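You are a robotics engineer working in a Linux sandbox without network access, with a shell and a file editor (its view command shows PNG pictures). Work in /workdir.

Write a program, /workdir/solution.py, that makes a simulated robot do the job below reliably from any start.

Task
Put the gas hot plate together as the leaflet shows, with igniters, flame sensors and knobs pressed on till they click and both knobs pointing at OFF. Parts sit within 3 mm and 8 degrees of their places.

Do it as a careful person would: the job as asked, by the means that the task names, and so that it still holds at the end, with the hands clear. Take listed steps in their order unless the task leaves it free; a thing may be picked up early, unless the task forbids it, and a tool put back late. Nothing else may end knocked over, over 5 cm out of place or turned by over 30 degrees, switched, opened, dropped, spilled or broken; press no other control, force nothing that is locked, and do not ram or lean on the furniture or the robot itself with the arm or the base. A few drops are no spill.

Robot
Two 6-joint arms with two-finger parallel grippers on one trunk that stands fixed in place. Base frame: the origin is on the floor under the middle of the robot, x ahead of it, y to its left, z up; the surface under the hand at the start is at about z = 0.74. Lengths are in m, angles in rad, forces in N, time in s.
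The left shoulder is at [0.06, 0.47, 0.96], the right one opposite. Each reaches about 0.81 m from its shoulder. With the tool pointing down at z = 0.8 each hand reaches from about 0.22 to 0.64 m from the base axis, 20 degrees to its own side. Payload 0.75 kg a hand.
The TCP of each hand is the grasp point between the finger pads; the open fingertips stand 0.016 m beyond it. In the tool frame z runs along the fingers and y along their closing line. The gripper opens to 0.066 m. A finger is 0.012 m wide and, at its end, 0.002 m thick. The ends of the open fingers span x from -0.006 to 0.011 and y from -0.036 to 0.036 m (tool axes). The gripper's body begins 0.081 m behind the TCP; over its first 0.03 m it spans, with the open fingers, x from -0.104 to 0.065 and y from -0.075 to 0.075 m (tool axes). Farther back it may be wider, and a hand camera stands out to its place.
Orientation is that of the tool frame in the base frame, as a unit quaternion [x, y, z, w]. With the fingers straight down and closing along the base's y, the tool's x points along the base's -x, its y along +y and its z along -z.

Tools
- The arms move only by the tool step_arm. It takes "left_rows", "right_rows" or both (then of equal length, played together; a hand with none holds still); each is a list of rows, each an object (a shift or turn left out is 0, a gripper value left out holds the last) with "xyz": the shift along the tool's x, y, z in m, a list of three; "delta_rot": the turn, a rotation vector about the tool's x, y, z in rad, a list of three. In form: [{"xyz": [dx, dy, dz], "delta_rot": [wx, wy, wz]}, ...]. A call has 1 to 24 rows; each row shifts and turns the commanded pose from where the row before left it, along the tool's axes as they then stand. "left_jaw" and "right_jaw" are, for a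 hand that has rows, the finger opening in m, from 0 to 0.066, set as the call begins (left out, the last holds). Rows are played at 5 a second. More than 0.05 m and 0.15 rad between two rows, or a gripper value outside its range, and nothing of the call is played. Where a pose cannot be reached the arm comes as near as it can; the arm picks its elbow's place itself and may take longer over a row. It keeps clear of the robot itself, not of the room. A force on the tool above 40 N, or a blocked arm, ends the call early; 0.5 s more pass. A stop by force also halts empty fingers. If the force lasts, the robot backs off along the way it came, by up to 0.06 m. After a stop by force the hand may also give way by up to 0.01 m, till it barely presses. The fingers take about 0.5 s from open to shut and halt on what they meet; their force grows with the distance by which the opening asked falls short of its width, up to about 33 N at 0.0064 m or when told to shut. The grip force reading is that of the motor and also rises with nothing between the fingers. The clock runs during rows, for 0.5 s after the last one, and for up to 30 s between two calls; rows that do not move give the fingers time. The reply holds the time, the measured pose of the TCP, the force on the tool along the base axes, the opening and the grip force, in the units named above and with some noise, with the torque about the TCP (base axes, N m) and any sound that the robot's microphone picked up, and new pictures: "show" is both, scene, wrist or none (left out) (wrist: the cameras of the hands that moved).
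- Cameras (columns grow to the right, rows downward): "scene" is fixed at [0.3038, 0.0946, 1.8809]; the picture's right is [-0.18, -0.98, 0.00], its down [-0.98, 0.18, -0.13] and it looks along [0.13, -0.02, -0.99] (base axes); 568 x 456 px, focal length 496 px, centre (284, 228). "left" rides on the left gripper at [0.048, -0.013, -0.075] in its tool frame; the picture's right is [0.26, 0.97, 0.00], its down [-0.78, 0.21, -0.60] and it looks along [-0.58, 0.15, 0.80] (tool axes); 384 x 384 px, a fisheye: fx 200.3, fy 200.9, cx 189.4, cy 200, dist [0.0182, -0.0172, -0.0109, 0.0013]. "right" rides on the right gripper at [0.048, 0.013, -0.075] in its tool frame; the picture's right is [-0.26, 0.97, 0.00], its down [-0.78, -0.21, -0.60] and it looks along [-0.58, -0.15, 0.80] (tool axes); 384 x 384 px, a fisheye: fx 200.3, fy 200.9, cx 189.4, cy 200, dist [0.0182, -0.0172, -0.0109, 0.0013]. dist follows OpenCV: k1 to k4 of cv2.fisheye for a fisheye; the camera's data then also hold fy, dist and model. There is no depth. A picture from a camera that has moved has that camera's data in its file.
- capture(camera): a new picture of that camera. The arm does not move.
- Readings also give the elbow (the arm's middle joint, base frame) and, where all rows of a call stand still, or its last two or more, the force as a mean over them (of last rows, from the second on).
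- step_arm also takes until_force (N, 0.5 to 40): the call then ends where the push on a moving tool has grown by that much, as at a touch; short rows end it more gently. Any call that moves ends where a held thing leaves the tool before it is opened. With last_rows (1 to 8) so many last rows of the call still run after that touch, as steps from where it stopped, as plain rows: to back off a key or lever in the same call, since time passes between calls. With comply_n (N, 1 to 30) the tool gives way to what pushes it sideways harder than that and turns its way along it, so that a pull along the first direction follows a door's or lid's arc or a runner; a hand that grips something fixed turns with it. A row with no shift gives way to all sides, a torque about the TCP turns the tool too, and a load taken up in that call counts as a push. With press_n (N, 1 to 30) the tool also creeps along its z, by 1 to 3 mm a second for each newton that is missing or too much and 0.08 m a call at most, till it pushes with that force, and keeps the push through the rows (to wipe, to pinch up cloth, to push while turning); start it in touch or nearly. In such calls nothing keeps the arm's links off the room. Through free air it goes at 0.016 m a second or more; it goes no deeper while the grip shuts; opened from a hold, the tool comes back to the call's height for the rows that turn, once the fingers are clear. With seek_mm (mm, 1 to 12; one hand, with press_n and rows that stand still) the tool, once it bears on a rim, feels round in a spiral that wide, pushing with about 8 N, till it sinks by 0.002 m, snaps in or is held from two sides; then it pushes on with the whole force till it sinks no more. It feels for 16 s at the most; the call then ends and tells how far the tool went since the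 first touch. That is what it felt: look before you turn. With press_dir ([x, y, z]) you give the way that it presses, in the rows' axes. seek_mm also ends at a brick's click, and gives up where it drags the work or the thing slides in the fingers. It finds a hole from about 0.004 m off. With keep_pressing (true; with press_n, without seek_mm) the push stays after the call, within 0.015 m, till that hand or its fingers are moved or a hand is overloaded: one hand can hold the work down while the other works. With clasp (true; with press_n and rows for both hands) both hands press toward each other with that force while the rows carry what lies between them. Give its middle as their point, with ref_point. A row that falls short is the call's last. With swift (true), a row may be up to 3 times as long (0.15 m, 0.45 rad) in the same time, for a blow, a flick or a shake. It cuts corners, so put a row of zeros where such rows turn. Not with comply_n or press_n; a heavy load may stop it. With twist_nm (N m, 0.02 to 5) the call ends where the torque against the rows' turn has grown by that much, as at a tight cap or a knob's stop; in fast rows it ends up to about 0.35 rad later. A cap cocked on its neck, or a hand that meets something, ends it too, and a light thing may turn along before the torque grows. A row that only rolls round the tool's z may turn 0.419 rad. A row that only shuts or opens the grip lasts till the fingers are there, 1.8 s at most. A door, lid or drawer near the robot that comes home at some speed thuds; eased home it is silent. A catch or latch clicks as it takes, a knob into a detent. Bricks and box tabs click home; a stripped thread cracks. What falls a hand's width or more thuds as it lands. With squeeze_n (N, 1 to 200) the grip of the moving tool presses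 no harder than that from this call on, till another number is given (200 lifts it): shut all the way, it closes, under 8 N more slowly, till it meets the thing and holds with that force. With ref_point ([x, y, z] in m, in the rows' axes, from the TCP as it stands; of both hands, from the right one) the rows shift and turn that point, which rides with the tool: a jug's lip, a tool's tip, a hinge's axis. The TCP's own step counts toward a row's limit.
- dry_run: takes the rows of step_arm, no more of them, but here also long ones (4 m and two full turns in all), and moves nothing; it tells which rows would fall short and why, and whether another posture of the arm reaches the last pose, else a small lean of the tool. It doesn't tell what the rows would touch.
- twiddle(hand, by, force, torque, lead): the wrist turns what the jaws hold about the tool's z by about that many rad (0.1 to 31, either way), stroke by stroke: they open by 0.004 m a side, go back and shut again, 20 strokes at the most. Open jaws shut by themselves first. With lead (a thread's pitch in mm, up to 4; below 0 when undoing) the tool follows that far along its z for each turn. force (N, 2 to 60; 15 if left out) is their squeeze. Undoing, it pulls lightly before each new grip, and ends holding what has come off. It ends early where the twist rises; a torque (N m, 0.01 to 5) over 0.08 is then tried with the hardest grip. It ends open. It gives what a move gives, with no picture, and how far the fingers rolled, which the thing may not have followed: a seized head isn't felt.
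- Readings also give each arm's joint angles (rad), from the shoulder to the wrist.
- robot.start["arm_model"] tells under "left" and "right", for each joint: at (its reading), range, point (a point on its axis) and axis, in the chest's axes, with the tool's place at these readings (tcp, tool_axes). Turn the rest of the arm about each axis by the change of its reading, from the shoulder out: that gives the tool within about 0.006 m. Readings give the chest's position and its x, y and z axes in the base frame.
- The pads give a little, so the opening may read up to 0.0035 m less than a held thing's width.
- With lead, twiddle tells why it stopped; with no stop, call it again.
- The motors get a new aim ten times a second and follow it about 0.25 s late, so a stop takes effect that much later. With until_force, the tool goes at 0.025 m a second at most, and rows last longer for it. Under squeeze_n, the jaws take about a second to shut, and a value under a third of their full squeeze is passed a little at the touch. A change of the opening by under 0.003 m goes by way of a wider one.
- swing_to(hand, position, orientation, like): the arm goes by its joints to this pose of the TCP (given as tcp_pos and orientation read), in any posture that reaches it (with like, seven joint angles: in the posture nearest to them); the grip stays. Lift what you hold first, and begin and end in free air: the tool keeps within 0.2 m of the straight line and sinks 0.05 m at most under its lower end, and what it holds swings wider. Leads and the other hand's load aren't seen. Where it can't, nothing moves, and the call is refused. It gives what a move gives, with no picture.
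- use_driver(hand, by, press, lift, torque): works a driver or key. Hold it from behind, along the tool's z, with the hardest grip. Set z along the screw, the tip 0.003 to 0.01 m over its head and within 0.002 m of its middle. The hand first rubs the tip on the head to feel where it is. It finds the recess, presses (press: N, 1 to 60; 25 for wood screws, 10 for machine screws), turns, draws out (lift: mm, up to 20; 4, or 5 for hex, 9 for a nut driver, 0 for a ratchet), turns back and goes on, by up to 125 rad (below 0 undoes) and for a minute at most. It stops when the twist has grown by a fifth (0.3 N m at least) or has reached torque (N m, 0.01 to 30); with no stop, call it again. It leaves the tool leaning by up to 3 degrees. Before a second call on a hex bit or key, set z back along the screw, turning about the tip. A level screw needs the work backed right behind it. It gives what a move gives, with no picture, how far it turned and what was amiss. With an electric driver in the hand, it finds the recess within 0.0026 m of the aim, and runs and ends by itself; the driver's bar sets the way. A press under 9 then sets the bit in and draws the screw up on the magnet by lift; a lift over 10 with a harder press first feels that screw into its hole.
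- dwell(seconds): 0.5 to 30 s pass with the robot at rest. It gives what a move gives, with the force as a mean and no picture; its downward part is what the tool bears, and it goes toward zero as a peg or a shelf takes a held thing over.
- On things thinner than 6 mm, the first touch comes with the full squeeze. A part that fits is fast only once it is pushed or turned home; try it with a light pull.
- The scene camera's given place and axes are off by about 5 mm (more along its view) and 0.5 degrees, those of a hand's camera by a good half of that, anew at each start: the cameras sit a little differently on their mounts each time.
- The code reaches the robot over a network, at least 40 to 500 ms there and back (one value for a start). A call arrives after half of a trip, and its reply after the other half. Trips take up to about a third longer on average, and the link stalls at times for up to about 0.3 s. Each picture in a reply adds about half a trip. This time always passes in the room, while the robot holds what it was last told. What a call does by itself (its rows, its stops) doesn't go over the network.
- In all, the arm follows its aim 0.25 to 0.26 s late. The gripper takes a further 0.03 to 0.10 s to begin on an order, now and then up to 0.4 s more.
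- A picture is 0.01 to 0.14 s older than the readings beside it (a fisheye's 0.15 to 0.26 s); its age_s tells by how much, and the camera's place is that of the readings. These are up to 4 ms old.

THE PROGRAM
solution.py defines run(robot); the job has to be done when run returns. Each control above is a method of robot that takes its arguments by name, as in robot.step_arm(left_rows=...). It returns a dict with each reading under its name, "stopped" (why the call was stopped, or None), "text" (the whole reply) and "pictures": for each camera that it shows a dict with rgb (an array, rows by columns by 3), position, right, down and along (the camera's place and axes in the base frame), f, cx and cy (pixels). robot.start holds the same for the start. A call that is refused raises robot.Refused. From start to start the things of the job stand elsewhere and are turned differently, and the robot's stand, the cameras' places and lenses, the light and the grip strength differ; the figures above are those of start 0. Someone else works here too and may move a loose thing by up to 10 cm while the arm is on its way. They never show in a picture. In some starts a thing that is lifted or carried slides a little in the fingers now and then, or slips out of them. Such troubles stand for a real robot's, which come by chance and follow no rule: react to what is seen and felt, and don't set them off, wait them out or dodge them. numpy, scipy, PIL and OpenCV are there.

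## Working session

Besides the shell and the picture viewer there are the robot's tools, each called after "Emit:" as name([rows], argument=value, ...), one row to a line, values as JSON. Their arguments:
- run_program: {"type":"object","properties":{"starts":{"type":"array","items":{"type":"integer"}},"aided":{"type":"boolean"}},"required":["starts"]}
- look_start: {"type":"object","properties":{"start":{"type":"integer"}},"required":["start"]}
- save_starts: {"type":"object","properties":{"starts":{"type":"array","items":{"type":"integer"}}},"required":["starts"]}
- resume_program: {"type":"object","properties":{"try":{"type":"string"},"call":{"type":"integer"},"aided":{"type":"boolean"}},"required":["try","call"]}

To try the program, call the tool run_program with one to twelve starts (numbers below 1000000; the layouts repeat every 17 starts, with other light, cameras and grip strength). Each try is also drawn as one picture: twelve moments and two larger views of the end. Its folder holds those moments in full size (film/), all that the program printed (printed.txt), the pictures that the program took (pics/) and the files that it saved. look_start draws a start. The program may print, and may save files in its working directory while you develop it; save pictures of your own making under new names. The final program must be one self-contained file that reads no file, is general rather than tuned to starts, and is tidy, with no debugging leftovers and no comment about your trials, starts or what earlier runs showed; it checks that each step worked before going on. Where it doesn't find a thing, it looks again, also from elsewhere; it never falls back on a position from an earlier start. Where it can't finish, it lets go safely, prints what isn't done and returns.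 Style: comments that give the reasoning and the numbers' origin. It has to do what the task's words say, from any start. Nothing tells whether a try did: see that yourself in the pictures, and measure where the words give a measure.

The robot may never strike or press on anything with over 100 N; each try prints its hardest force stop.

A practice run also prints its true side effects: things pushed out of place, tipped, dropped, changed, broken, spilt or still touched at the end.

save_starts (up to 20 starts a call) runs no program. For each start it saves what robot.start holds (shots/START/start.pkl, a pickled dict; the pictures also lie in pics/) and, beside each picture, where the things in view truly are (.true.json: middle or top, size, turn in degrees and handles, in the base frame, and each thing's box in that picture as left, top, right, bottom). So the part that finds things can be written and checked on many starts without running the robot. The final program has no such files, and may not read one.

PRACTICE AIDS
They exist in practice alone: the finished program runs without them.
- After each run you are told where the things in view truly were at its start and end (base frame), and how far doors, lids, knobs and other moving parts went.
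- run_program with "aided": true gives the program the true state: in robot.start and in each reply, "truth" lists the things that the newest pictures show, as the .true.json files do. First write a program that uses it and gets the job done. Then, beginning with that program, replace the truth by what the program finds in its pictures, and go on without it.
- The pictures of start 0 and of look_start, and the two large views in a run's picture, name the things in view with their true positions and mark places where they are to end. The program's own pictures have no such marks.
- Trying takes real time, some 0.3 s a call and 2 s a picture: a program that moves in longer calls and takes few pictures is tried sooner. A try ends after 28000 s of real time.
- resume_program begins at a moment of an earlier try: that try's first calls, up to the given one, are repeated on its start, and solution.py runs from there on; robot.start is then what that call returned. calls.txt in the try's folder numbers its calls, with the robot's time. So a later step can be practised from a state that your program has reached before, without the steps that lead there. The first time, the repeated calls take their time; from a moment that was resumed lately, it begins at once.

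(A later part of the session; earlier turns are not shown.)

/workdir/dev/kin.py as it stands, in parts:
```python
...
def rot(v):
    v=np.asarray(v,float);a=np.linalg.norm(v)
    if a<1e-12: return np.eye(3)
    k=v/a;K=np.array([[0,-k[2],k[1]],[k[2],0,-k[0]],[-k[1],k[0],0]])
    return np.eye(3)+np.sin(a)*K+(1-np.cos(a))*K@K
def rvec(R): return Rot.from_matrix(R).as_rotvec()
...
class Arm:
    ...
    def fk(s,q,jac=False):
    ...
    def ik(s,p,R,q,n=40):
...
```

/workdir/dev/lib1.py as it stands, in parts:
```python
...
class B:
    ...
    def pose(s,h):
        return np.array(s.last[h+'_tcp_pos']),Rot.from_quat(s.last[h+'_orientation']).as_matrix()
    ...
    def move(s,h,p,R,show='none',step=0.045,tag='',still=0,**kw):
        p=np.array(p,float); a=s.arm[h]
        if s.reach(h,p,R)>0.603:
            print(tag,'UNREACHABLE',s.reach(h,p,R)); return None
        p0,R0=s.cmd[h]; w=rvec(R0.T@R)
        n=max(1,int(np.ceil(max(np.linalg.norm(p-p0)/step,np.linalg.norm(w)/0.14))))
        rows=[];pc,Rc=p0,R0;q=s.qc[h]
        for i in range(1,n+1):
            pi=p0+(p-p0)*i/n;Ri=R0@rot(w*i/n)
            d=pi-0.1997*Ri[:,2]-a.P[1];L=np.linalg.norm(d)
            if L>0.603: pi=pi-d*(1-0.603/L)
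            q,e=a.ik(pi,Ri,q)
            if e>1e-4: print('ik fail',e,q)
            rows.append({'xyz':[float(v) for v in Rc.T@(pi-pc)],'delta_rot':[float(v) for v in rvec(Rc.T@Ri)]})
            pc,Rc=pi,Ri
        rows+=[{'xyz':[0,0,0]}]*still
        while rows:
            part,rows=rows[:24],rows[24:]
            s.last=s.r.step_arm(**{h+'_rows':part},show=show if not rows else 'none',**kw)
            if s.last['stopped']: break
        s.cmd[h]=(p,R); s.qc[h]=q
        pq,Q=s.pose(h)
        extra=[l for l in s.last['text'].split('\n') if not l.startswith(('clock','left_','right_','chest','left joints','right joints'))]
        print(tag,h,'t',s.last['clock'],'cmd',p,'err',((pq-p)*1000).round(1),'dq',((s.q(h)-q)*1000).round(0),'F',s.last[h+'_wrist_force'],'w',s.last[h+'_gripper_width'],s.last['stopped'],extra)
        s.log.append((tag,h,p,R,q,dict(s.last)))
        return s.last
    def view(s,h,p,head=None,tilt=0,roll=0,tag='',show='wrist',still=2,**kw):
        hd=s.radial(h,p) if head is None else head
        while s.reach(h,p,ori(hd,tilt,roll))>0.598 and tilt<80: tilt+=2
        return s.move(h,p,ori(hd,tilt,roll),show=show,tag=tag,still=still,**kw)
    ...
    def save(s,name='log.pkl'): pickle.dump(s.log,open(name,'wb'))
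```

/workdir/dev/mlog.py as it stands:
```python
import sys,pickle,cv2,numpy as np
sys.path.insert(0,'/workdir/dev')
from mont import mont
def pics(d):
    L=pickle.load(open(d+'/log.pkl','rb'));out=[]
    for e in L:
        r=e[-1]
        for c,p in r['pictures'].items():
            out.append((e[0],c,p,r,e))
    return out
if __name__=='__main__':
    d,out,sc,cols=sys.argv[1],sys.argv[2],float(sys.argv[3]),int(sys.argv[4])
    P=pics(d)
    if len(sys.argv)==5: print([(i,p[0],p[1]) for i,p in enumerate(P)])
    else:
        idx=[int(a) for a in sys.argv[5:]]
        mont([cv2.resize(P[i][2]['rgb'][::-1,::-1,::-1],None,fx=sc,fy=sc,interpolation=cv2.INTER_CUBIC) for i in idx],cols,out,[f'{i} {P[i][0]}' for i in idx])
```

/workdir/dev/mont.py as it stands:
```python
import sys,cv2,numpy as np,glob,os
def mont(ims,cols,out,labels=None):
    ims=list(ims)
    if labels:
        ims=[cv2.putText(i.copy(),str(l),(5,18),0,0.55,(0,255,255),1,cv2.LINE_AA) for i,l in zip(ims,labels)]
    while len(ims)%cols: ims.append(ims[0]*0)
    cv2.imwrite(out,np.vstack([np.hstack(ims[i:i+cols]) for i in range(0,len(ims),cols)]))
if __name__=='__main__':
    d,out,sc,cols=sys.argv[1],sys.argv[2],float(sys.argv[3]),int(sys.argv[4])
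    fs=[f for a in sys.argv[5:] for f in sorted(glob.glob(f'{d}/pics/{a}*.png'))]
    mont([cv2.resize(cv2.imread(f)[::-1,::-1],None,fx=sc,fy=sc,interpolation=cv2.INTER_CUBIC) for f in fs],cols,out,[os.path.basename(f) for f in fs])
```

View /workdir/tmp/a.png

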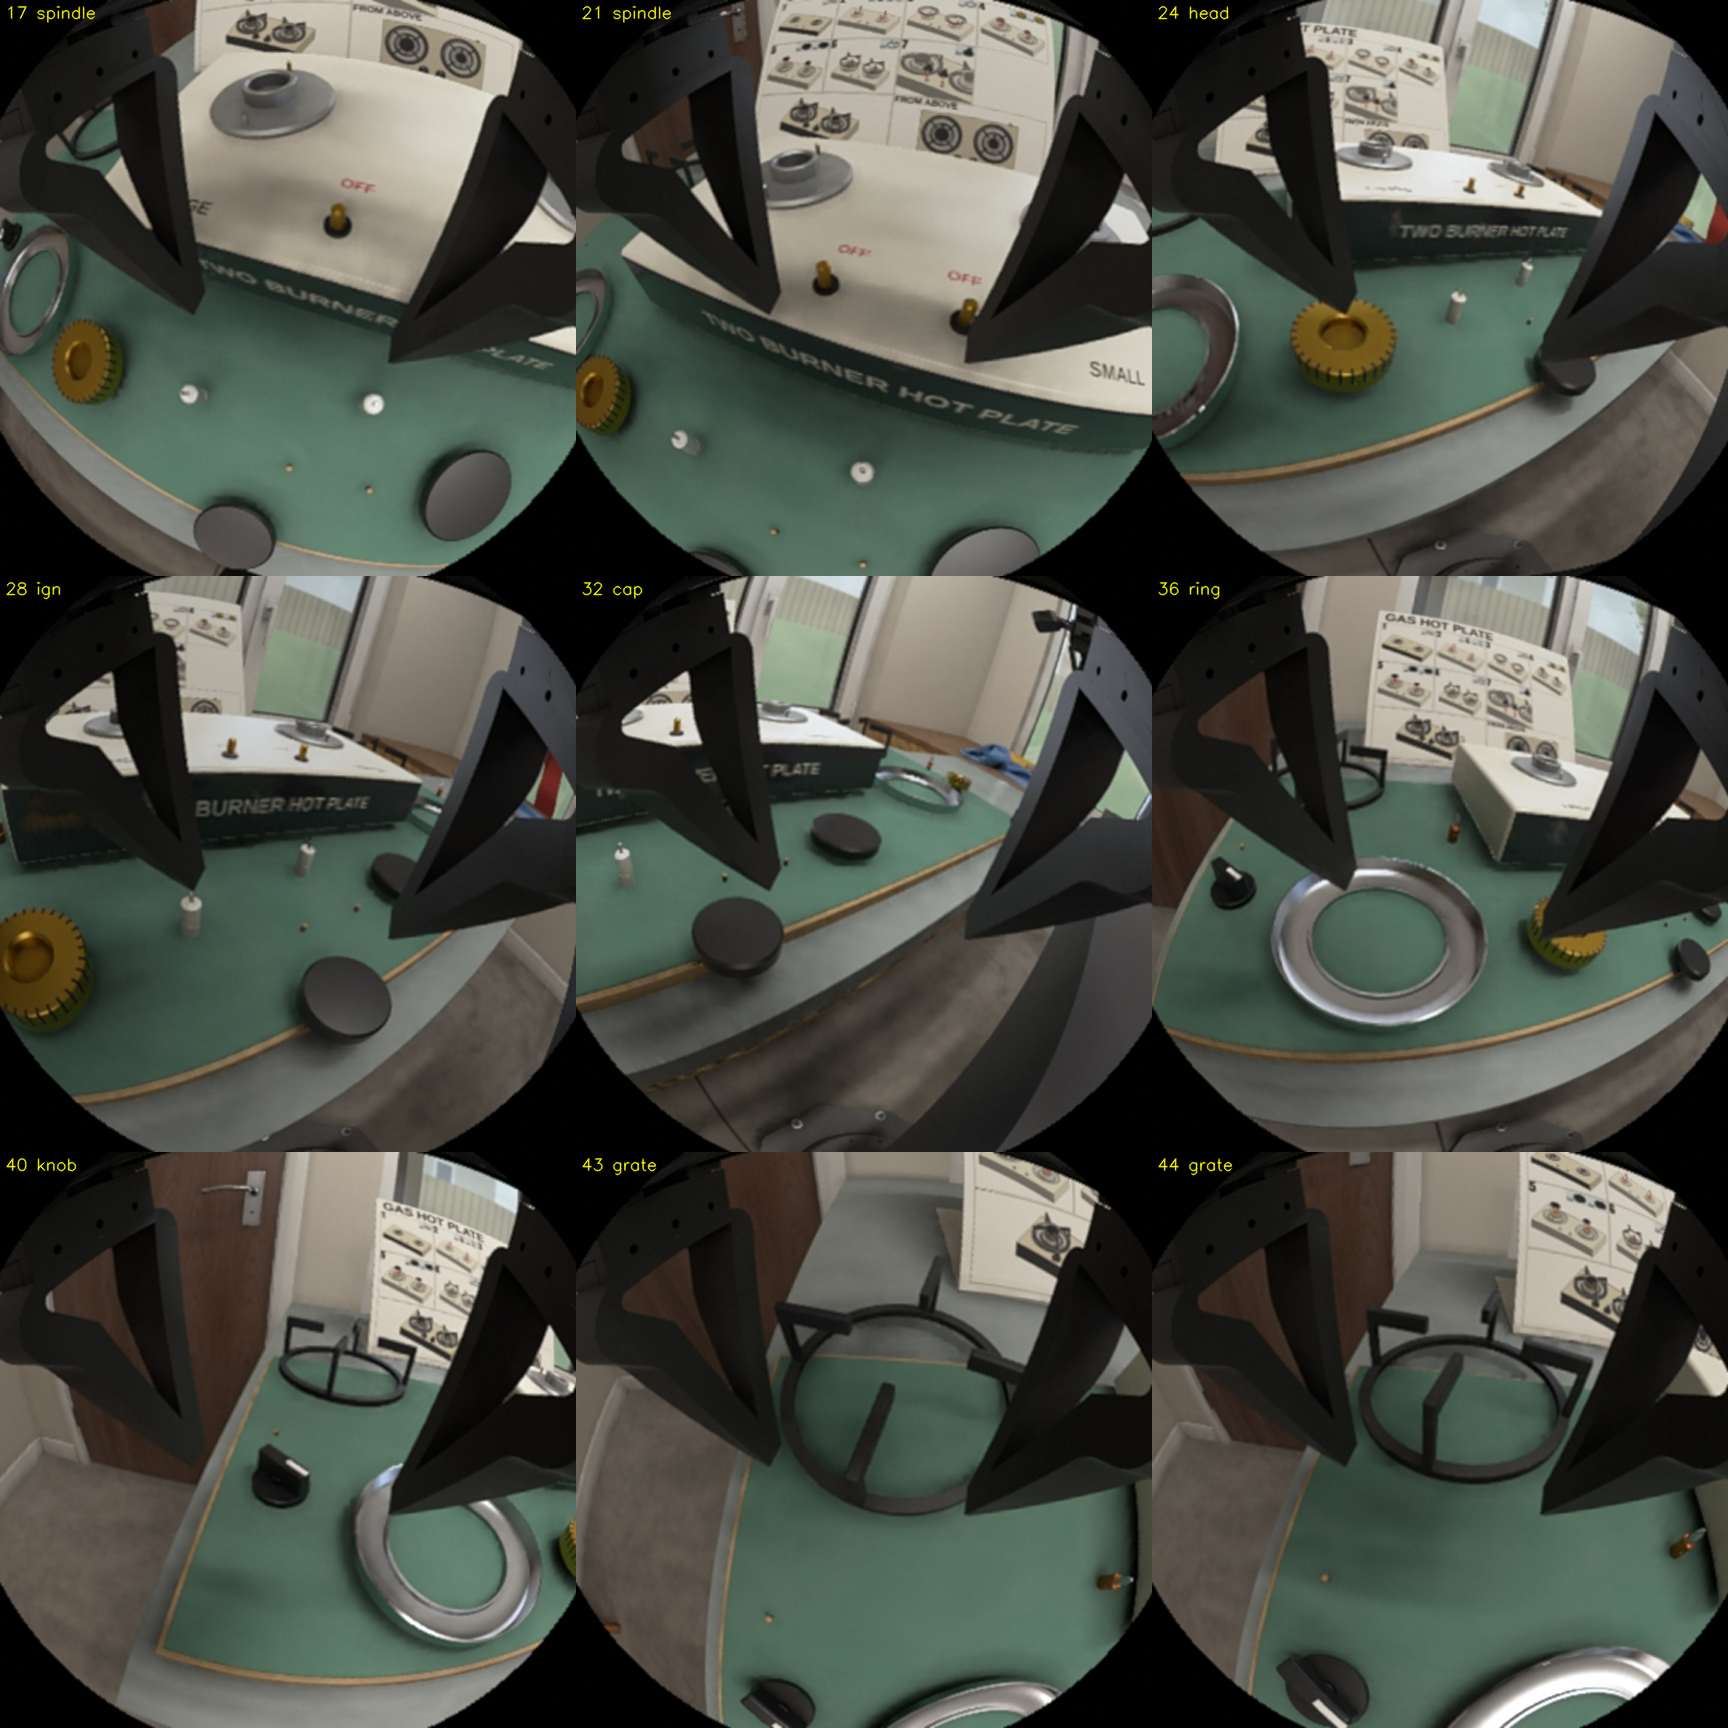

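View /workdir/tmp/b.png

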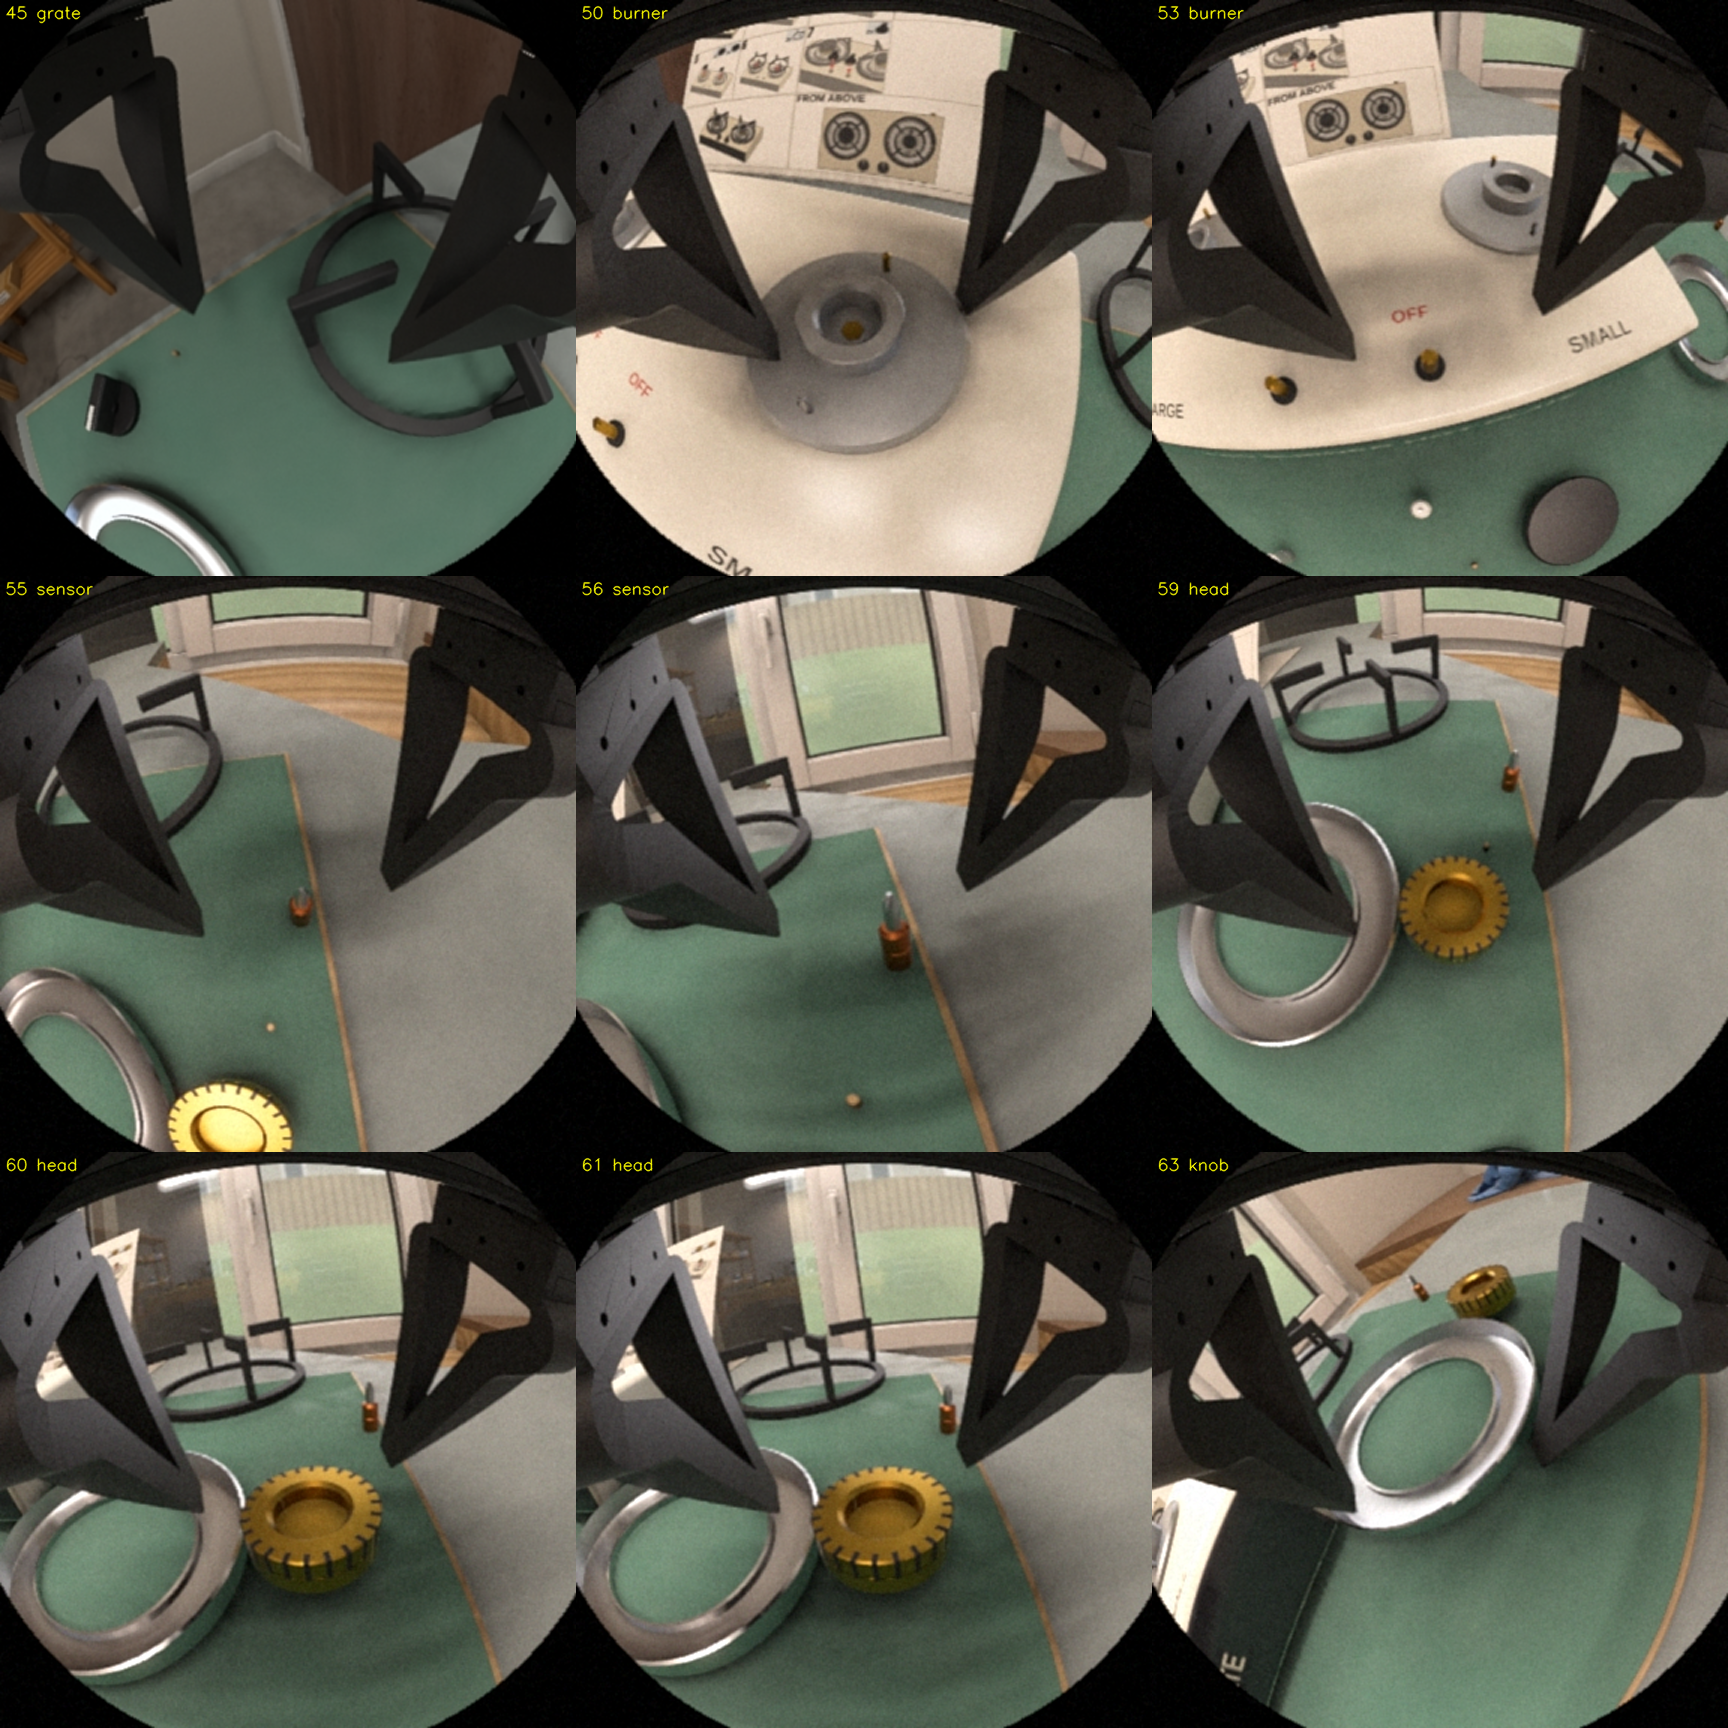

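```bash
cd /workdir; cat > dev/vis.py <<'E'
import cv2, numpy as np
from kin import rot, rvec, Rot
MM=1e-3
def frame(R=np.eye(3),p=(0,0,0)):
    T=np.eye(4);T[:3,:3]=R;T[:3,3]=p;return T
def inv(T): return frame(T[:3,:3].T,-T[:3,:3].T@T[:3,3])
def at(T,P): return np.asarray(P)@T[:3,:3].T+T[:3,3]
def twist(x): return frame(rot(x[3:6]),x[:3])
def unit(v): return v/np.maximum(np.linalg.norm(v,axis=-1,keepdims=True),1e-12)
class View:
    def __init__(s,pic):
        s.pic=pic
        s.T=frame(Rot.from_matrix(np.array([pic['right'],pic['down'],pic['along']]).T).as_matrix(),pic['position'])
        s.f=np.array([pic['f'],pic.get('fy',pic['f'])]);s.c=np.array([pic['cx'],pic['cy']])
        s.k=np.array(pic['dist']) if pic.get('model')=='fisheye' else None
        if s.k is None: s.c=s.c-0.5
        s.rgb=pic['rgb'];s.h,s.w=s.rgb.shape[:2]
        im=cv2.GaussianBlur(s.rgb.astype(np.float32),(0,0),0.7)
        s.im=im
        s.gx=cv2.Sobel(im,-1,1,0,ksize=1)/2;s.gy=cv2.Sobel(im,-1,0,1,ksize=1)/2
    def px(s,P):
        if s.k is None: return P[...,:2]/np.maximum(P[...,2:],1e-3)*s.f+s.c
        r=np.maximum(np.hypot(P[...,0],P[...,1]),1e-9);t=np.minimum(np.arctan2(r,P[...,2]),1.5);t2=t*t
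        d=t*(1+t2*(s.k[0]+t2*(s.k[1]+t2*(s.k[2]+t2*s.k[3]))))
        return P[...,:2]*(d/r)[...,None]*s.f+s.c
    def ray(s,uv):
        m=(np.asarray(uv,float)-s.c)/s.f
        if s.k is None: return unit(np.concatenate([m,np.ones_like(m[...,:1])],-1))
        d=np.maximum(np.linalg.norm(m,axis=-1),1e-9);t=d.copy()
        for _ in range(8):
            t2=t*t;t=np.minimum(d/(1+t2*(s.k[0]+t2*(s.k[1]+t2*(s.k[2]+t2*s.k[3])))),1.5)
        return np.concatenate([m*(np.sin(t)/d)[...,None],np.cos(t)[...,None]],-1)
    def inside(s,uv,m=3):
        ok=(uv[...,0]>m)&(uv[...,1]>m)&(uv[...,0]<s.w-1-m)&(uv[...,1]<s.h-1-m)
        if s.k is not None: ok&=np.linalg.norm(uv-s.c,axis=-1)<200-m
        return ok
def sample(im,uv):
    uv=uv.astype(np.float32)
    return cv2.remap(im,uv[...,0],uv[...,1],cv2.INTER_LINEAR,borderMode=cv2.BORDER_REPLICATE)
E
cat > tmp/t.py <<'E'
import sys;sys.path.insert(0,'dev')
from mlog import *
from vis import *
np.set_printoptions(precision=4, suppress=True, linewidth=160)
from scipy.optimize import least_squares
P=pics('runs/004_start4')
# manual points in the 2.2x, 180-degree-turned montage tiles
obs={6:dict(BL=(197,532),jet=(425,638),rp=(393,565),fp=(461,717),sl=(662,736),sr=(752,655),fpR=(766,511)),
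7:dict(BL=(165,490),jet=(426,607),rp=(387,521),fp=(471,706),sl=(708,722),sr=(801,626)),
8:dict(BL=(106,398),jet=(435,517),rp=(381,412),fp=(512,660)),
12:dict(BL=(389,307),FL=(12,546),jet=(372,542),rp=(458,473),fp=(271,621)),
14:dict(BL=(300,213),FL=(42,630),jet=(450,358),rp=(474,282),fp=(413,474),sl=(663,746))}
def uv(p): return 383-((np.array(p)+0.5)/2.2-0.5)
def pts(x):
    bx,by,zd,pr,sx,sy,zj=x
    return dict(BL=(.095,.18,0),FL=(-.095,.18,0),jet=(bx,by,zj),rp=(bx+pr,by,zd),fp=(bx-pr,by,zd),sl=(sx,sy,0.001),sr=(sx,-sy,0.001),fpR=(bx-pr,-by,zd))
V={i:View(P[i][2]) for i in obs}
C=frame(p=(0.505,0.01,0.812))
def res(x):
    Q=pts(x[:7]);out=[]
    for k,i in enumerate(obs):
        T=V[i].T@twist(x[7+6*k:13+6*k])
        for n,p in obs[i].items(): out+=list(V[i].px(at(inv(T)@C,np.array(Q[n])))-uv(p))
        out+=list(x[7+6*k:10+6*k]/0.02)+list(x[10+6*k:13+6*k]/0.1)
    return np.array(out+[(x[2]-0.005)/0.003,(x[6]-0.006)/0.003])
r=least_squares(res,np.r_[0.018,0.095,0.005,0.034,-0.07,0.03,0.006,np.zeros(6*len(obs))])
print(r.x[:7]);print(r.fun.round(1))
for k,i in enumerate(obs):
    T=V[i].T@twist(r.x[7+6*k:13+6*k])
    print(i,(T[:3,3]-V[i].T[:3,3])*1000,np.degrees(rvec(T[:3,:3]@V[i].T[:3,:3].T)))
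E
python3 tmp/t.py
```

```text
[ 0.0133  0.0955  0.0055  0.0342 -0.0715  0.0302  0.0065]
[ 0.8 -1.1  0.1  0.5  0.2  0.2 -0.6  0.7  0.3  0.3  0.4  0.2 -1.3 -1.  -0.3  0.   0.1 -0.4  0.1  0.1  0.2 -0.3  0.2 -0.  -0.1  0.3 -0.3  0.4  0.1 -0.6  0.1
  0.1 -0.3  0.   0.2 -0.3  0.2  0.2 -0.1  0.1 -0.2  0.   0.4 -0.1 -0.  -0.  -0.2  0.2  0.1 -0.  -0.   0.2  0.4 -0.3 -0.4  0.8  0.1 -0.1  0.1  0.7 -0.3 -1.
 -0.2 -0.2  0.1 -0.3 -0.   0.  -1.5  1.1 -0.1 -0.5  0.9 -0.2  1.3 -0.9 -0.6  0.6 -0.3 -0.2 -0.2 -0.2  0.  -0.3 -0.1  0.   0.2  0.2]
6 [-0.9923 -5.2259 -0.5682] [-0.0834 -2.1924 -0.1389]
7 [-0.1599 -7.1961 -1.794 ] [ 0.6747 -1.9627  0.0222]
8 [ 2.6156 -4.7029  0.5324] [ 0.5994 -0.3528 -1.0766]
12 [ 0.4413 -4.327  -4.0452] [ 1.0839 -1.0549 -0.1967]
14 [-1.3111 -3.521  -2.4318] [ 0.156  -1.6483 -0.3641]
```

```bash
cd /workdir; python3 - <<'E'
s=open('dev/lib1.py').read()
s=s.replace("""        s.cmd[h]=(p,R); s.qc[h]=q
""","""        s.cmd[h]=(p,R); s.qc[h]=q
        if 'now the measured' in s.last['text']:
            s.cmd[h]=s.pose(h); s.qc[h]=a.ik(*s.cmd[h],s.q(h))[0]
""")
open('dev/lib1.py','w').write(s)
E
cat > dev/e3.py <<'E'
def run(robot):
    b=B(robot)
    b.view('right',[0.30,-0.45,1.0],show='none')
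    L='left';a=b.arm[L]
    b.view(L,[0.54,0.15,0.93],tilt=22,show='none')
    q0=b.qc[L].copy()
    for j,d in ((0,0.001),(1,0.006),(2,0.006),(4,0.004),(3,0.004)):
        for k in list(range(1,9))+list(range(7,-6,-1))+[-2,0]:
            q=q0.copy();q[j]+=k*d
            b.move(L,*a.fk(q),tag=f'j{j} {k}')
    for i in range(3):
        r=robot.dwell(seconds=3);print(r['left_tcp_pos'],r['left_joint angles'])
    b.save()
E
cat dev/kin.py dev/lib1.py dev/e3.py > solution.py
```

```text
(no output)
```

Emit:
run_program(starts=[4,1,2])

```text
start 4: the program ran to its end; ended at 130 s after 120 calls; force stops 0; side effects: none; picture: runs/005_start4/film.png
truly, at the start (base frame, m): chrome drip ring middle [0.36, 0.29, 0.759], turned -90.0 degrees; large burner head middle [0.34, 0.17, 0.764], turned -90.0 degrees; large burner cap middle [0.34, -0.068, 0.759], turned -90.0 degrees; iron grate middle [0.586, 0.347, 0.779], turned -150.0 degrees; chrome drip ring middle [0.411, -0.258, 0.759], turned 179.0 degrees; small burner head middle [0.41, -0.367, 0.764], turned -4.0 degrees; small burner cap middle [0.286, 0.045, 0.759], turned -46.0 degrees; iron grate middle [0.61, -0.296, 0.779], turned 163.0 degrees; white igniter middle [0.355, 0.091, 0.766], turned 162.0 degrees; burner knob middle [0.397, 0.395, 0.763], turned 144.0 degrees; white igniter middle [0.38, 0.003, 0.766], turned 73.0 degrees; copper flame sensor middle [0.496, -0.404, 0.766], turned 29.0 degrees; burner knob middle [0.289, -0.383, 0.763], turned -105.0 degrees; hot plate case middle [0.505, 0.01, 0.791], turned -90.0 degrees; hot plate job board middle [0.45, 0.01, 0.748], turned -90.0 degrees
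truly, at the end (base frame, m): chrome drip ring middle [0.36, 0.29, 0.759], turned -90.0 degrees; large burner head middle [0.34, 0.17, 0.764], turned -90.0 degrees; large burner cap middle [0.34, -0.068, 0.759], turned -90.0 degrees; iron grate middle [0.586, 0.347, 0.779], turned -150.0 degrees; chrome drip ring middle [0.411, -0.258, 0.759], turned 179.0 degrees; small burner head middle [0.41, -0.367, 0.764], turned -4.0 degrees; small burner cap middle [0.286, 0.045, 0.759], turned -46.0 degrees; iron grate middle [0.61, -0.296, 0.779], turned 163.0 degrees; white igniter middle [0.355, 0.091, 0.766], turned 162.0 degrees; burner knob middle [0.397, 0.395, 0.763], turned 144.0 degrees; white igniter middle [0.38, 0.003, 0.766], turned 73.0 degrees; copper flame sensor middle [0.496, -0.404, 0.766], turned 29.0 degrees; burner knob middle [0.289, -0.383, 0.763], turned -105.0 degrees; hot plate case middle [0.505, 0.01, 0.791], turned -90.0 degrees; hot plate job board middle [0.45, 0.01, 0.748], turned -90.0 degrees; hot plate leaflet middle [0.808, 0.094, 0.873], turned -88.0 degrees
.  2.  1. -4.] F [2.9, -1.6, 1.3] w 0.0659 None []
j3 7 left t 102.4 cmd [0.5375 0.1462 0.9301] err [ 0.5 -0.9 -4.3] dq [-0. 11. -6.  3.  1. -4.] F [1.1, -1.2, 0.7] w 0.0659 None []
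j3 8 left t 103.4 cmd [0.5371 0.1456 0.9301] err [ 0.3 -1.  -4.4] dq [-0. 11. -6.  5.  1. -4.] F [1.8, -0.6, 0.6] w 0.0659 None []
j3 7 left t 104.4 cmd [0.5375 0.1462 0.9301] err [ 0.  -1.5 -4.4] dq [-0. 11. -6.  9.  1. -4.] F [-2.3, 1.0, -1.1] w 0.0659 None []
j3 6 left t 105.4 cmd [0.5378 0.1467 0.93  ] err [-0.2 -2.  -4.2] dq [-0. 11. -6. 13.  1. -4.] F [-1.9, 1.2, -0.6] w 0.0659 None []
j3 5 left t 106.5 cmd [0.5382 0.1473 0.93  ] err [ 0.2 -1.2 -4.1] dq [-0. 11. -6.  6.  1. -4.] F [-0.8, 0.8, -0.3] w 0.0659 None []
j3 4 left t 107.5 cmd [0.5385 0.1478 0.93  ] err [-0.1 -1.7 -4.1] dq [-0. 11. -6. 10.  1. -4.] F [0.2, -0.6, -0.1] w 0.0659 None []
j3 3 left t 108.5 cmd [0.5389 0.1484 0.93  ] err [ 0.4 -0.7 -4. ] dq [-0. 11. -6.  4.  3. -1.] F [-2.5, 1.7, -1.4] w 0.0659 None []
j3 2 left t 109.5 cmd [0.5393 0.1489 0.93  ] err [ 0.  -1.2 -3.9] dq [-0. 11. -7.  8.  3. -1.] F [-1.9, 2.0, -0.9] w 0.0659 None []
j3 1 left t 110.4 cmd [0.5396 0.1495 0.93  ] err [-0.3 -1.9 -3.9] dq [-0. 11. -7. 10.  3. -1.] F [0.6, 1.4, 0.5] w 0.0659 None []
j3 0 left t 111.4 cmd [0.54 0.15 0.93] err [ 0.6 -1.1 -3.8] dq [-0. 11. -7.  5.  3.  1.] F [-2.3, 1.8, -2.1] w 0.0659 None []
j3 -1 left t 112.4 cmd [0.5404 0.1505 0.93  ] err [ 0.2 -1.6 -3.8] dq [-0. 11. -7.  7.  3.  1.] F [-0.4, 0.0, 0.6] w 0.0659 None []
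j3 -2 left t 113.4 cmd [0.5407 0.1511 0.93  ] err [ 0.3 -1.3 -3.7] dq [-0. 11. -7.  6.  3. -2.] F [1.0, 0.2, 0.4] w 0.0659 None []
j3 -3 left t 114.4 cmd [0.5411 0.1516 0.93  ] err [-0.2 -1.7 -3.8] dq [-0. 11. -7. 10.  3. -2.] F [1.5, -1.5, 0.9] w 0.0659 None []
j3 -4 left t 115.4 cmd [0.5415 0.1522 0.93  ] err [ 0.1 -0.9 -4.1] dq [-0. 11. -6.  4.  3. -1.] F [1.3, -0.7, 0.9] w 0.0659 None []
j3 -5 left t 116.4 cmd [0.5418 0.1527 0.93  ] err [-0.2 -1.3 -4.1] dq [-0. 11. -6.  8.  3. -1.] F [1.1, -1.6, 1.5] w 0.0659 None []
j3 -2 left t 117.3 cmd [0.5407 0.1511 0.93  ] err [ 0.4 -0.3 -4.2] dq [-0. 11. -6.  1.  3. -2.] F [0.3, -0.4, 0.2] w 0.0659 None []
j3 0 left t 118.3 cmd [0.54 0.15 0.93] err [ 0.6 -0.4 -4.1] dq [-0. 11. -6.  2.  3. -2.] F [-1.9, 1.5, -0.6] w 0.0659 None []
[0.5407, 0.1494, 0.9262] [0.588, 0.571, 0.0, 1.229, 0.003, 0.965, -0.003]
[0.5408, 0.1495, 0.9263] [0.586, 0.571, 0.0, 1.229, 0.003, 0.965, -0.003]
[0.5407, 0.1496, 0.9262] [0.586, 0.571, 0.0, 1.229, 0.003, 0.965, -0.003]

start 1: the program ran to its end; ended at 104 s after 120 calls; force stops 0; side effects: none; picture: runs/005_start1/film.png
truly, at the start (base frame, m): chrome drip ring middle [0.41, 0.24, 0.759], turned -90.0 degrees; large burner head middle [0.336, 0.119, 0.764], turned 18.0 degrees; large burner cap middle [0.405, -0.126, 0.759], turned -172.0 degrees; iron grate middle [0.635, 0.276, 0.779], turned -147.0 degrees; chrome drip ring middle [0.41, -0.32, 0.759], turned -90.0 degrees; small burner head middle [0.324, -0.165, 0.757], turned 81.0 degrees; small burner cap middle [0.354, 0.01, 0.759], turned 144.0 degrees; iron grate middle [0.617, -0.336, 0.779], turned -114.0 degrees; white igniter middle [0.423, -0.024, 0.766], turned 13.0 degrees; copper flame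 sensor middle [0.468, 0.381, 0.766], turned 26.0 degrees; burner knob middle [0.366, 0.355, 0.763], turned -138.0 degrees; white igniter middle [0.319, -0.064, 0.745], turned -93.0 degrees; burner knob middle [0.351, -0.438, 0.763], turned 129.0 degrees; hot plate case middle [0.555, -0.04, 0.791], turned -90.0 degrees; hot plate job board middle [0.5, -0.04, 0.748], turned -90.0 degrees
truly, at the end (base frame, m): chrome drip ring middle [0.41, 0.24, 0.759], turned -90.0 degrees; large burner head middle [0.336, 0.119, 0.764], turned 18.0 degrees; large burner cap middle [0.405, -0.126, 0.759], turned -172.0 degrees; iron grate middle [0.635, 0.276, 0.779], turned -147.0 degrees; chrome drip ring middle [0.41, -0.32, 0.759], turned -90.0 degrees; small burner head middle [0.324, -0.165, 0.757], turned 81.0 degrees; small burner cap middle [0.354, 0.01, 0.759], turned 144.0 degrees; iron grate middle [0.617, -0.336, 0.779], turned -114.0 degrees; white igniter middle [0.423, -0.024, 0.766], turned 13.0 degrees; burner knob middle [0.366, 0.355, 0.763], turned -138.0 degrees; white igniter middle [0.319, -0.064, 0.745], turned -93.0 degrees; burner knob middle [0.351, -0.438, 0.763], turned 129.0 degrees; hot plate case middle [0.555, -0.04, 0.791], turned -90.0 degrees; hot plate job board middle [0.5, -0.04, 0.748], turned -90.0 degrees; hot plate leaflet middle [0.864, -0.001, 0.873], turned -88.0 degrees
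 -9. -3.  9. -1.] F [-0.2, 1.4, 0.0] w 0.0659 None []
j3 7 left t 80.9 cmd [0.5375 0.1462 0.9301] err [-0.1 -0.7 -2.7] dq [ -0.  10. -11.   3.   9.  -1.] F [-1.1, 1.9, -0.4] w 0.0659 None []
j3 8 left t 81.7 cmd [0.5371 0.1456 0.9301] err [ 0.2 -0.3 -2.7] dq [ -0.  10. -11.   1.   9.  -1.] F [-0.8, 1.1, 0.4] w 0.0659 None []
j3 7 left t 82.4 cmd [0.5375 0.1462 0.9301] err [-0.3 -1.1 -2.7] dq [-0. 10. -9.  7.  9. -1.] F [1.2, -1.6, 1.3] w 0.0659 None []
j3 6 left t 83.2 cmd [0.5378 0.1467 0.93  ] err [-0.3 -0.9 -2.8] dq [-0. 10. -9.  6.  9. -1.] F [2.0, -1.3, 1.6] w 0.0659 None []
j3 5 left t 84.0 cmd [0.5382 0.1473 0.93  ] err [-0.4 -0.9 -3. ] dq [-0. 10. -9.  6.  9. -1.] F [-1.0, 1.0, -0.2] w 0.0659 None []
j3 4 left t 84.7 cmd [0.5385 0.1478 0.93  ] err [-0.3 -0.9 -3. ] dq [-0. 10. -9.  5.  9. -1.] F [-0.7, 1.6, -0.5] w 0.0659 None []
j3 3 left t 85.5 cmd [0.5389 0.1484 0.93  ] err [-0.6 -1.  -2.9] dq [-0. 10. -9.  9.  9. -1.] F [1.6, -1.8, 1.3] w 0.0659 None []
j3 2 left t 86.3 cmd [0.5393 0.1489 0.93  ] err [-0.7 -1.1 -3.1] dq [-0. 10. -9.  8.  9. -1.] F [-2.1, -0.4, -0.3] w 0.0659 None []
j3 1 left t 87.0 cmd [0.5396 0.1495 0.93  ] err [-0.6 -1.2 -3.1] dq [-0. 10. -9.  8.  9. -1.] F [-0.4, 1.1, 0.5] w 0.0659 None []
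j3 0 left t 87.8 cmd [0.54 0.15 0.93] err [-0.4 -1.2 -3. ] dq [-0. 10. -9.  9.  9. -1.] F [-1.4, 0.6, -0.1] w 0.0659 None []
j3 -1 left t 88.6 cmd [0.5404 0.1505 0.93  ] err [-0.5 -1.3 -3. ] dq [-0. 10. -9. 11.  9. -2.] F [-1.0, 1.0, 0.6] w 0.0659 None []
j3 -2 left t 89.3 cmd [0.5407 0.1511 0.93  ] err [-0.3 -1.  -3.2] dq [-0. 10. -9.  8.  9. -2.] F [-1.3, 0.1, 0.2] w 0.0659 None []
j3 -3 left t 90.1 cmd [0.5411 0.1516 0.93  ] err [-0.2 -0.7 -3. ] dq [-0. 10. -9.  7.  9. -2.] F [2.2, -1.4, 1.0] w 0.0659 None []
j3 -4 left t 90.9 cmd [0.5415 0.1522 0.93  ] err [-0.2 -0.8 -3.1] dq [-0. 10. -9.  6.  9. -2.] F [2.3, -1.4, 1.6] w 0.0659 None []
j3 -5 left t 91.6 cmd [0.5418 0.1527 0.93  ] err [-0.3 -0.6 -3.2] dq [-0. 10. -9.  6.  9. -2.] F [-1.2, 0.2, 0.4] w 0.0659 None []
j3 -2 left t 92.4 cmd [0.5407 0.1511 0.93  ] err [-0.  -0.4 -3.2] dq [-0. 10. -9.  5.  9. -2.] F [-2.4, 1.8, -0.7] w 0.0659 None []
j3 0 left t 93.1 cmd [0.54 0.15 0.93] err [ 0.5  0.3 -3.2] dq [-0. 12. -9. -2.  9. -2.] F [-2.0, 1.3, -0.8] w 0.0659 None []
[0.5405, 0.1501, 0.9271] [0.588, 0.571, 0.0, 1.227, -0.002, 0.97, -0.003]
[0.5405, 0.1499, 0.9272] [0.588, 0.571, 0.0, 1.227, -0.002, 0.97, -0.003]
[0.5404, 0.1499, 0.9271] [0.588, 0.571, 0.0, 1.227, -0.002, 0.97, -0.003]

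start 2: the program ran to its end; ended at 145 s after 120 calls; force stops 0; side effects: none; picture: runs/005_start2/film.png
truly, at the start (base frame, m): chrome drip ring middle [0.331, 0.245, 0.759], turned 92.0 degrees; large burner head middle [0.363, 0.135, 0.764], turned -5.0 degrees; large burner cap middle [0.357, -0.102, 0.759], turned 41.0 degrees; iron grate middle [0.53, 0.246, 0.779], turned -90.0 degrees; chrome drip ring middle [0.36, -0.32, 0.759], turned -90.0 degrees; small burner head middle [0.34, -0.2, 0.764], turned -90.0 degrees; small burner cap middle [0.311, 0.031, 0.759], turned 167.0 degrees; iron grate middle [0.612, -0.361, 0.779], turned -169.0 degrees; white igniter middle [0.384, 0.024, 0.766], turned 172.0 degrees; copper flame sensor middle [0.421, 0.302, 0.766], turned -62.0 degrees; burner knob middle [0.321, 0.358, 0.763], turned -27.0 degrees; white igniter middle [0.293, -0.1, 0.766], turned 26.0 degrees; copper flame sensor middle [0.482, -0.441, 0.766], turned -63.0 degrees; burner knob middle [0.319, -0.433, 0.763], turned -30.0 degrees; hot plate case middle [0.505, -0.04, 0.791], turned -90.0 degrees; hot plate job board middle [0.45, -0.04, 0.748], turned -90.0 degrees
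truly, at the end (base frame, m): chrome drip ring middle [0.331, 0.245, 0.759], turned 92.0 degrees; large burner head middle [0.363, 0.135, 0.764], turned -5.0 degrees; large burner cap middle [0.357, -0.102, 0.759], turned 41.0 degrees; iron grate middle [0.53, 0.246, 0.779], turned -90.0 degrees; chrome drip ring middle [0.36, -0.32, 0.759], turned -90.0 degrees; small burner head middle [0.34, -0.2, 0.764], turned -90.0 degrees; small burner cap middle [0.311, 0.031, 0.759], turned 167.0 degrees; iron grate middle [0.612, -0.361, 0.779], turned -169.0 degrees; white igniter middle [0.384, 0.024, 0.766], turned 172.0 degrees; copper flame sensor middle [0.421, 0.302, 0.766], turned -62.0 degrees; burner knob middle [0.321, 0.358, 0.763], turned -27.0 degrees; white igniter middle [0.293, -0.1, 0.766], turned 26.0 degrees; copper flame sensor middle [0.482, -0.441, 0.766], turned -63.0 degrees; burner knob middle [0.319, -0.433, 0.763], turned -30.0 degrees; hot plate case middle [0.505, -0.04, 0.791], turned -90.0 degrees; hot plate job board middle [0.45, -0.04, 0.748], turned -90.0 degrees
-0. -1.  1.  1.] F [-0.8, 0.4, -0.5] w 0.0659 None []
j3 7 left t 115.1 cmd [0.5375 0.1462 0.9301] err [-0.7 -0.6 -4.2] dq [ 2.  7. -0.  2.  1. -1.] F [-1.3, 1.3, -1.4] w 0.0659 None []
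j3 8 left t 116.2 cmd [0.5371 0.1456 0.9301] err [-0.3 -0.1 -4.1] dq [ 2.  7. -1. -2.  1.  1.] F [-0.3, 0.4, -1.0] w 0.0659 None []
j3 7 left t 117.3 cmd [0.5375 0.1462 0.9301] err [-0.7 -0.7 -4.1] dq [ 2.  7. -1.  2.  1.  1.] F [-0.7, -0.2, 0.0] w 0.0659 None []
j3 6 left t 118.4 cmd [0.5378 0.1467 0.93  ] err [-1.  -1.2 -3.9] dq [ 2.  7. -1.  6.  1. -1.] F [1.6, -1.2, 0.2] w 0.0659 None []
j3 5 left t 119.5 cmd [0.5382 0.1473 0.93  ] err [-1.1 -1.3 -4. ] dq [ 0.  7. -1.  6.  1. -1.] F [0.2, -0.3, -0.5] w 0.0659 None []
j3 4 left t 120.6 cmd [0.5386 0.1478 0.93  ] err [-1.  -0.3 -2.7] dq [ 0.  7. -5.  1.  9.  1.] F [-3.9, 3.0, -1.0] w 0.0659 None []
j3 3 left t 121.7 cmd [0.5389 0.1484 0.93  ] err [-1.  -0.9 -2.5] dq [ 0.  7. -7.  4.  9.  1.] F [-3.3, 1.6, -0.3] w 0.0659 None []
j3 2 left t 122.8 cmd [0.5393 0.1489 0.93  ] err [-0.2 -1.3 -2.3] dq [ 0.  7. -7.  4.  6.  1.] F [2.1, -2.0, 0.2] w 0.0659 None []
j3 1 left t 124.0 cmd [0.5396 0.1495 0.93  ] err [-0.5 -1.9 -2.4] dq [ 0.  7. -7.  8.  6.  1.] F [0.9, -1.6, 0.7] w 0.0659 None []
j3 0 left t 125.1 cmd [0.54 0.15 0.93] err [-0.3 -0.8 -2.5] dq [ 0.  7. -7.  2.  6.  3.] F [0.7, 0.6, -0.3] w 0.0659 None []
j3 -1 left t 126.2 cmd [0.5404 0.1505 0.93  ] err [-0.7 -1.3 -2.5] dq [ 0.  7. -7.  6.  6.  3.] F [-0.6, -0.7, -0.2] w 0.0659 None []
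j3 -2 left t 127.4 cmd [0.5407 0.1511 0.93  ] err [-0.2 -1.7 -2.8] dq [ 0.  7. -5.  6.  2.  3.] F [2.8, -2.3, 1.3] w 0.0659 None []
j3 -3 left t 128.5 cmd [0.5411 0.1516 0.93  ] err [-0.2 -1.4 -2.9] dq [ 0.  7. -3.  5.  1. -2.] F [-1.0, 0.9, -1.1] w 0.0659 None []
j3 -4 left t 129.6 cmd [0.5415 0.1522 0.93  ] err [-0.7 -1.5 -3. ] dq [ 0.  7. -3.  9.  2. -6.] F [-1.3, 0.6, -0.3] w 0.0659 None []
j3 -5 left t 130.7 cmd [0.5418 0.1527 0.93  ] err [-0.5 -0.4 -2.9] dq [ 0.  7. -5.  3.  4. -4.] F [-0.5, 0.7, -0.1] w 0.0659 None []
j3 -2 left t 131.8 cmd [0.5407 0.1511 0.93  ] err [-0.7  0.6 -3.4] dq [ 0.  7. -5. -1.  9. -2.] F [-4.6, 3.5, -0.3] w 0.0659 None []
j3 0 left t 132.8 cmd [0.54 0.15 0.93] err [-0.4  0.5 -3.1] dq [ 0.  7. -5. -2.  9. -1.] F [-1.7, 3.2, -1.3] w 0.0659 None []
[0.5397, 0.1503, 0.9273] [0.588, 0.567, 0.0, 1.23, 0.0, 0.97, -0.002]
[0.5398, 0.15, 0.9274] [0.588, 0.567, 0.0, 1.23, 0.002, 0.97, -0.002]
[0.5399, 0.1499, 0.9274] [0.588, 0.567, 0.0, 1.23, 0.002, 0.97, -0.002]
```

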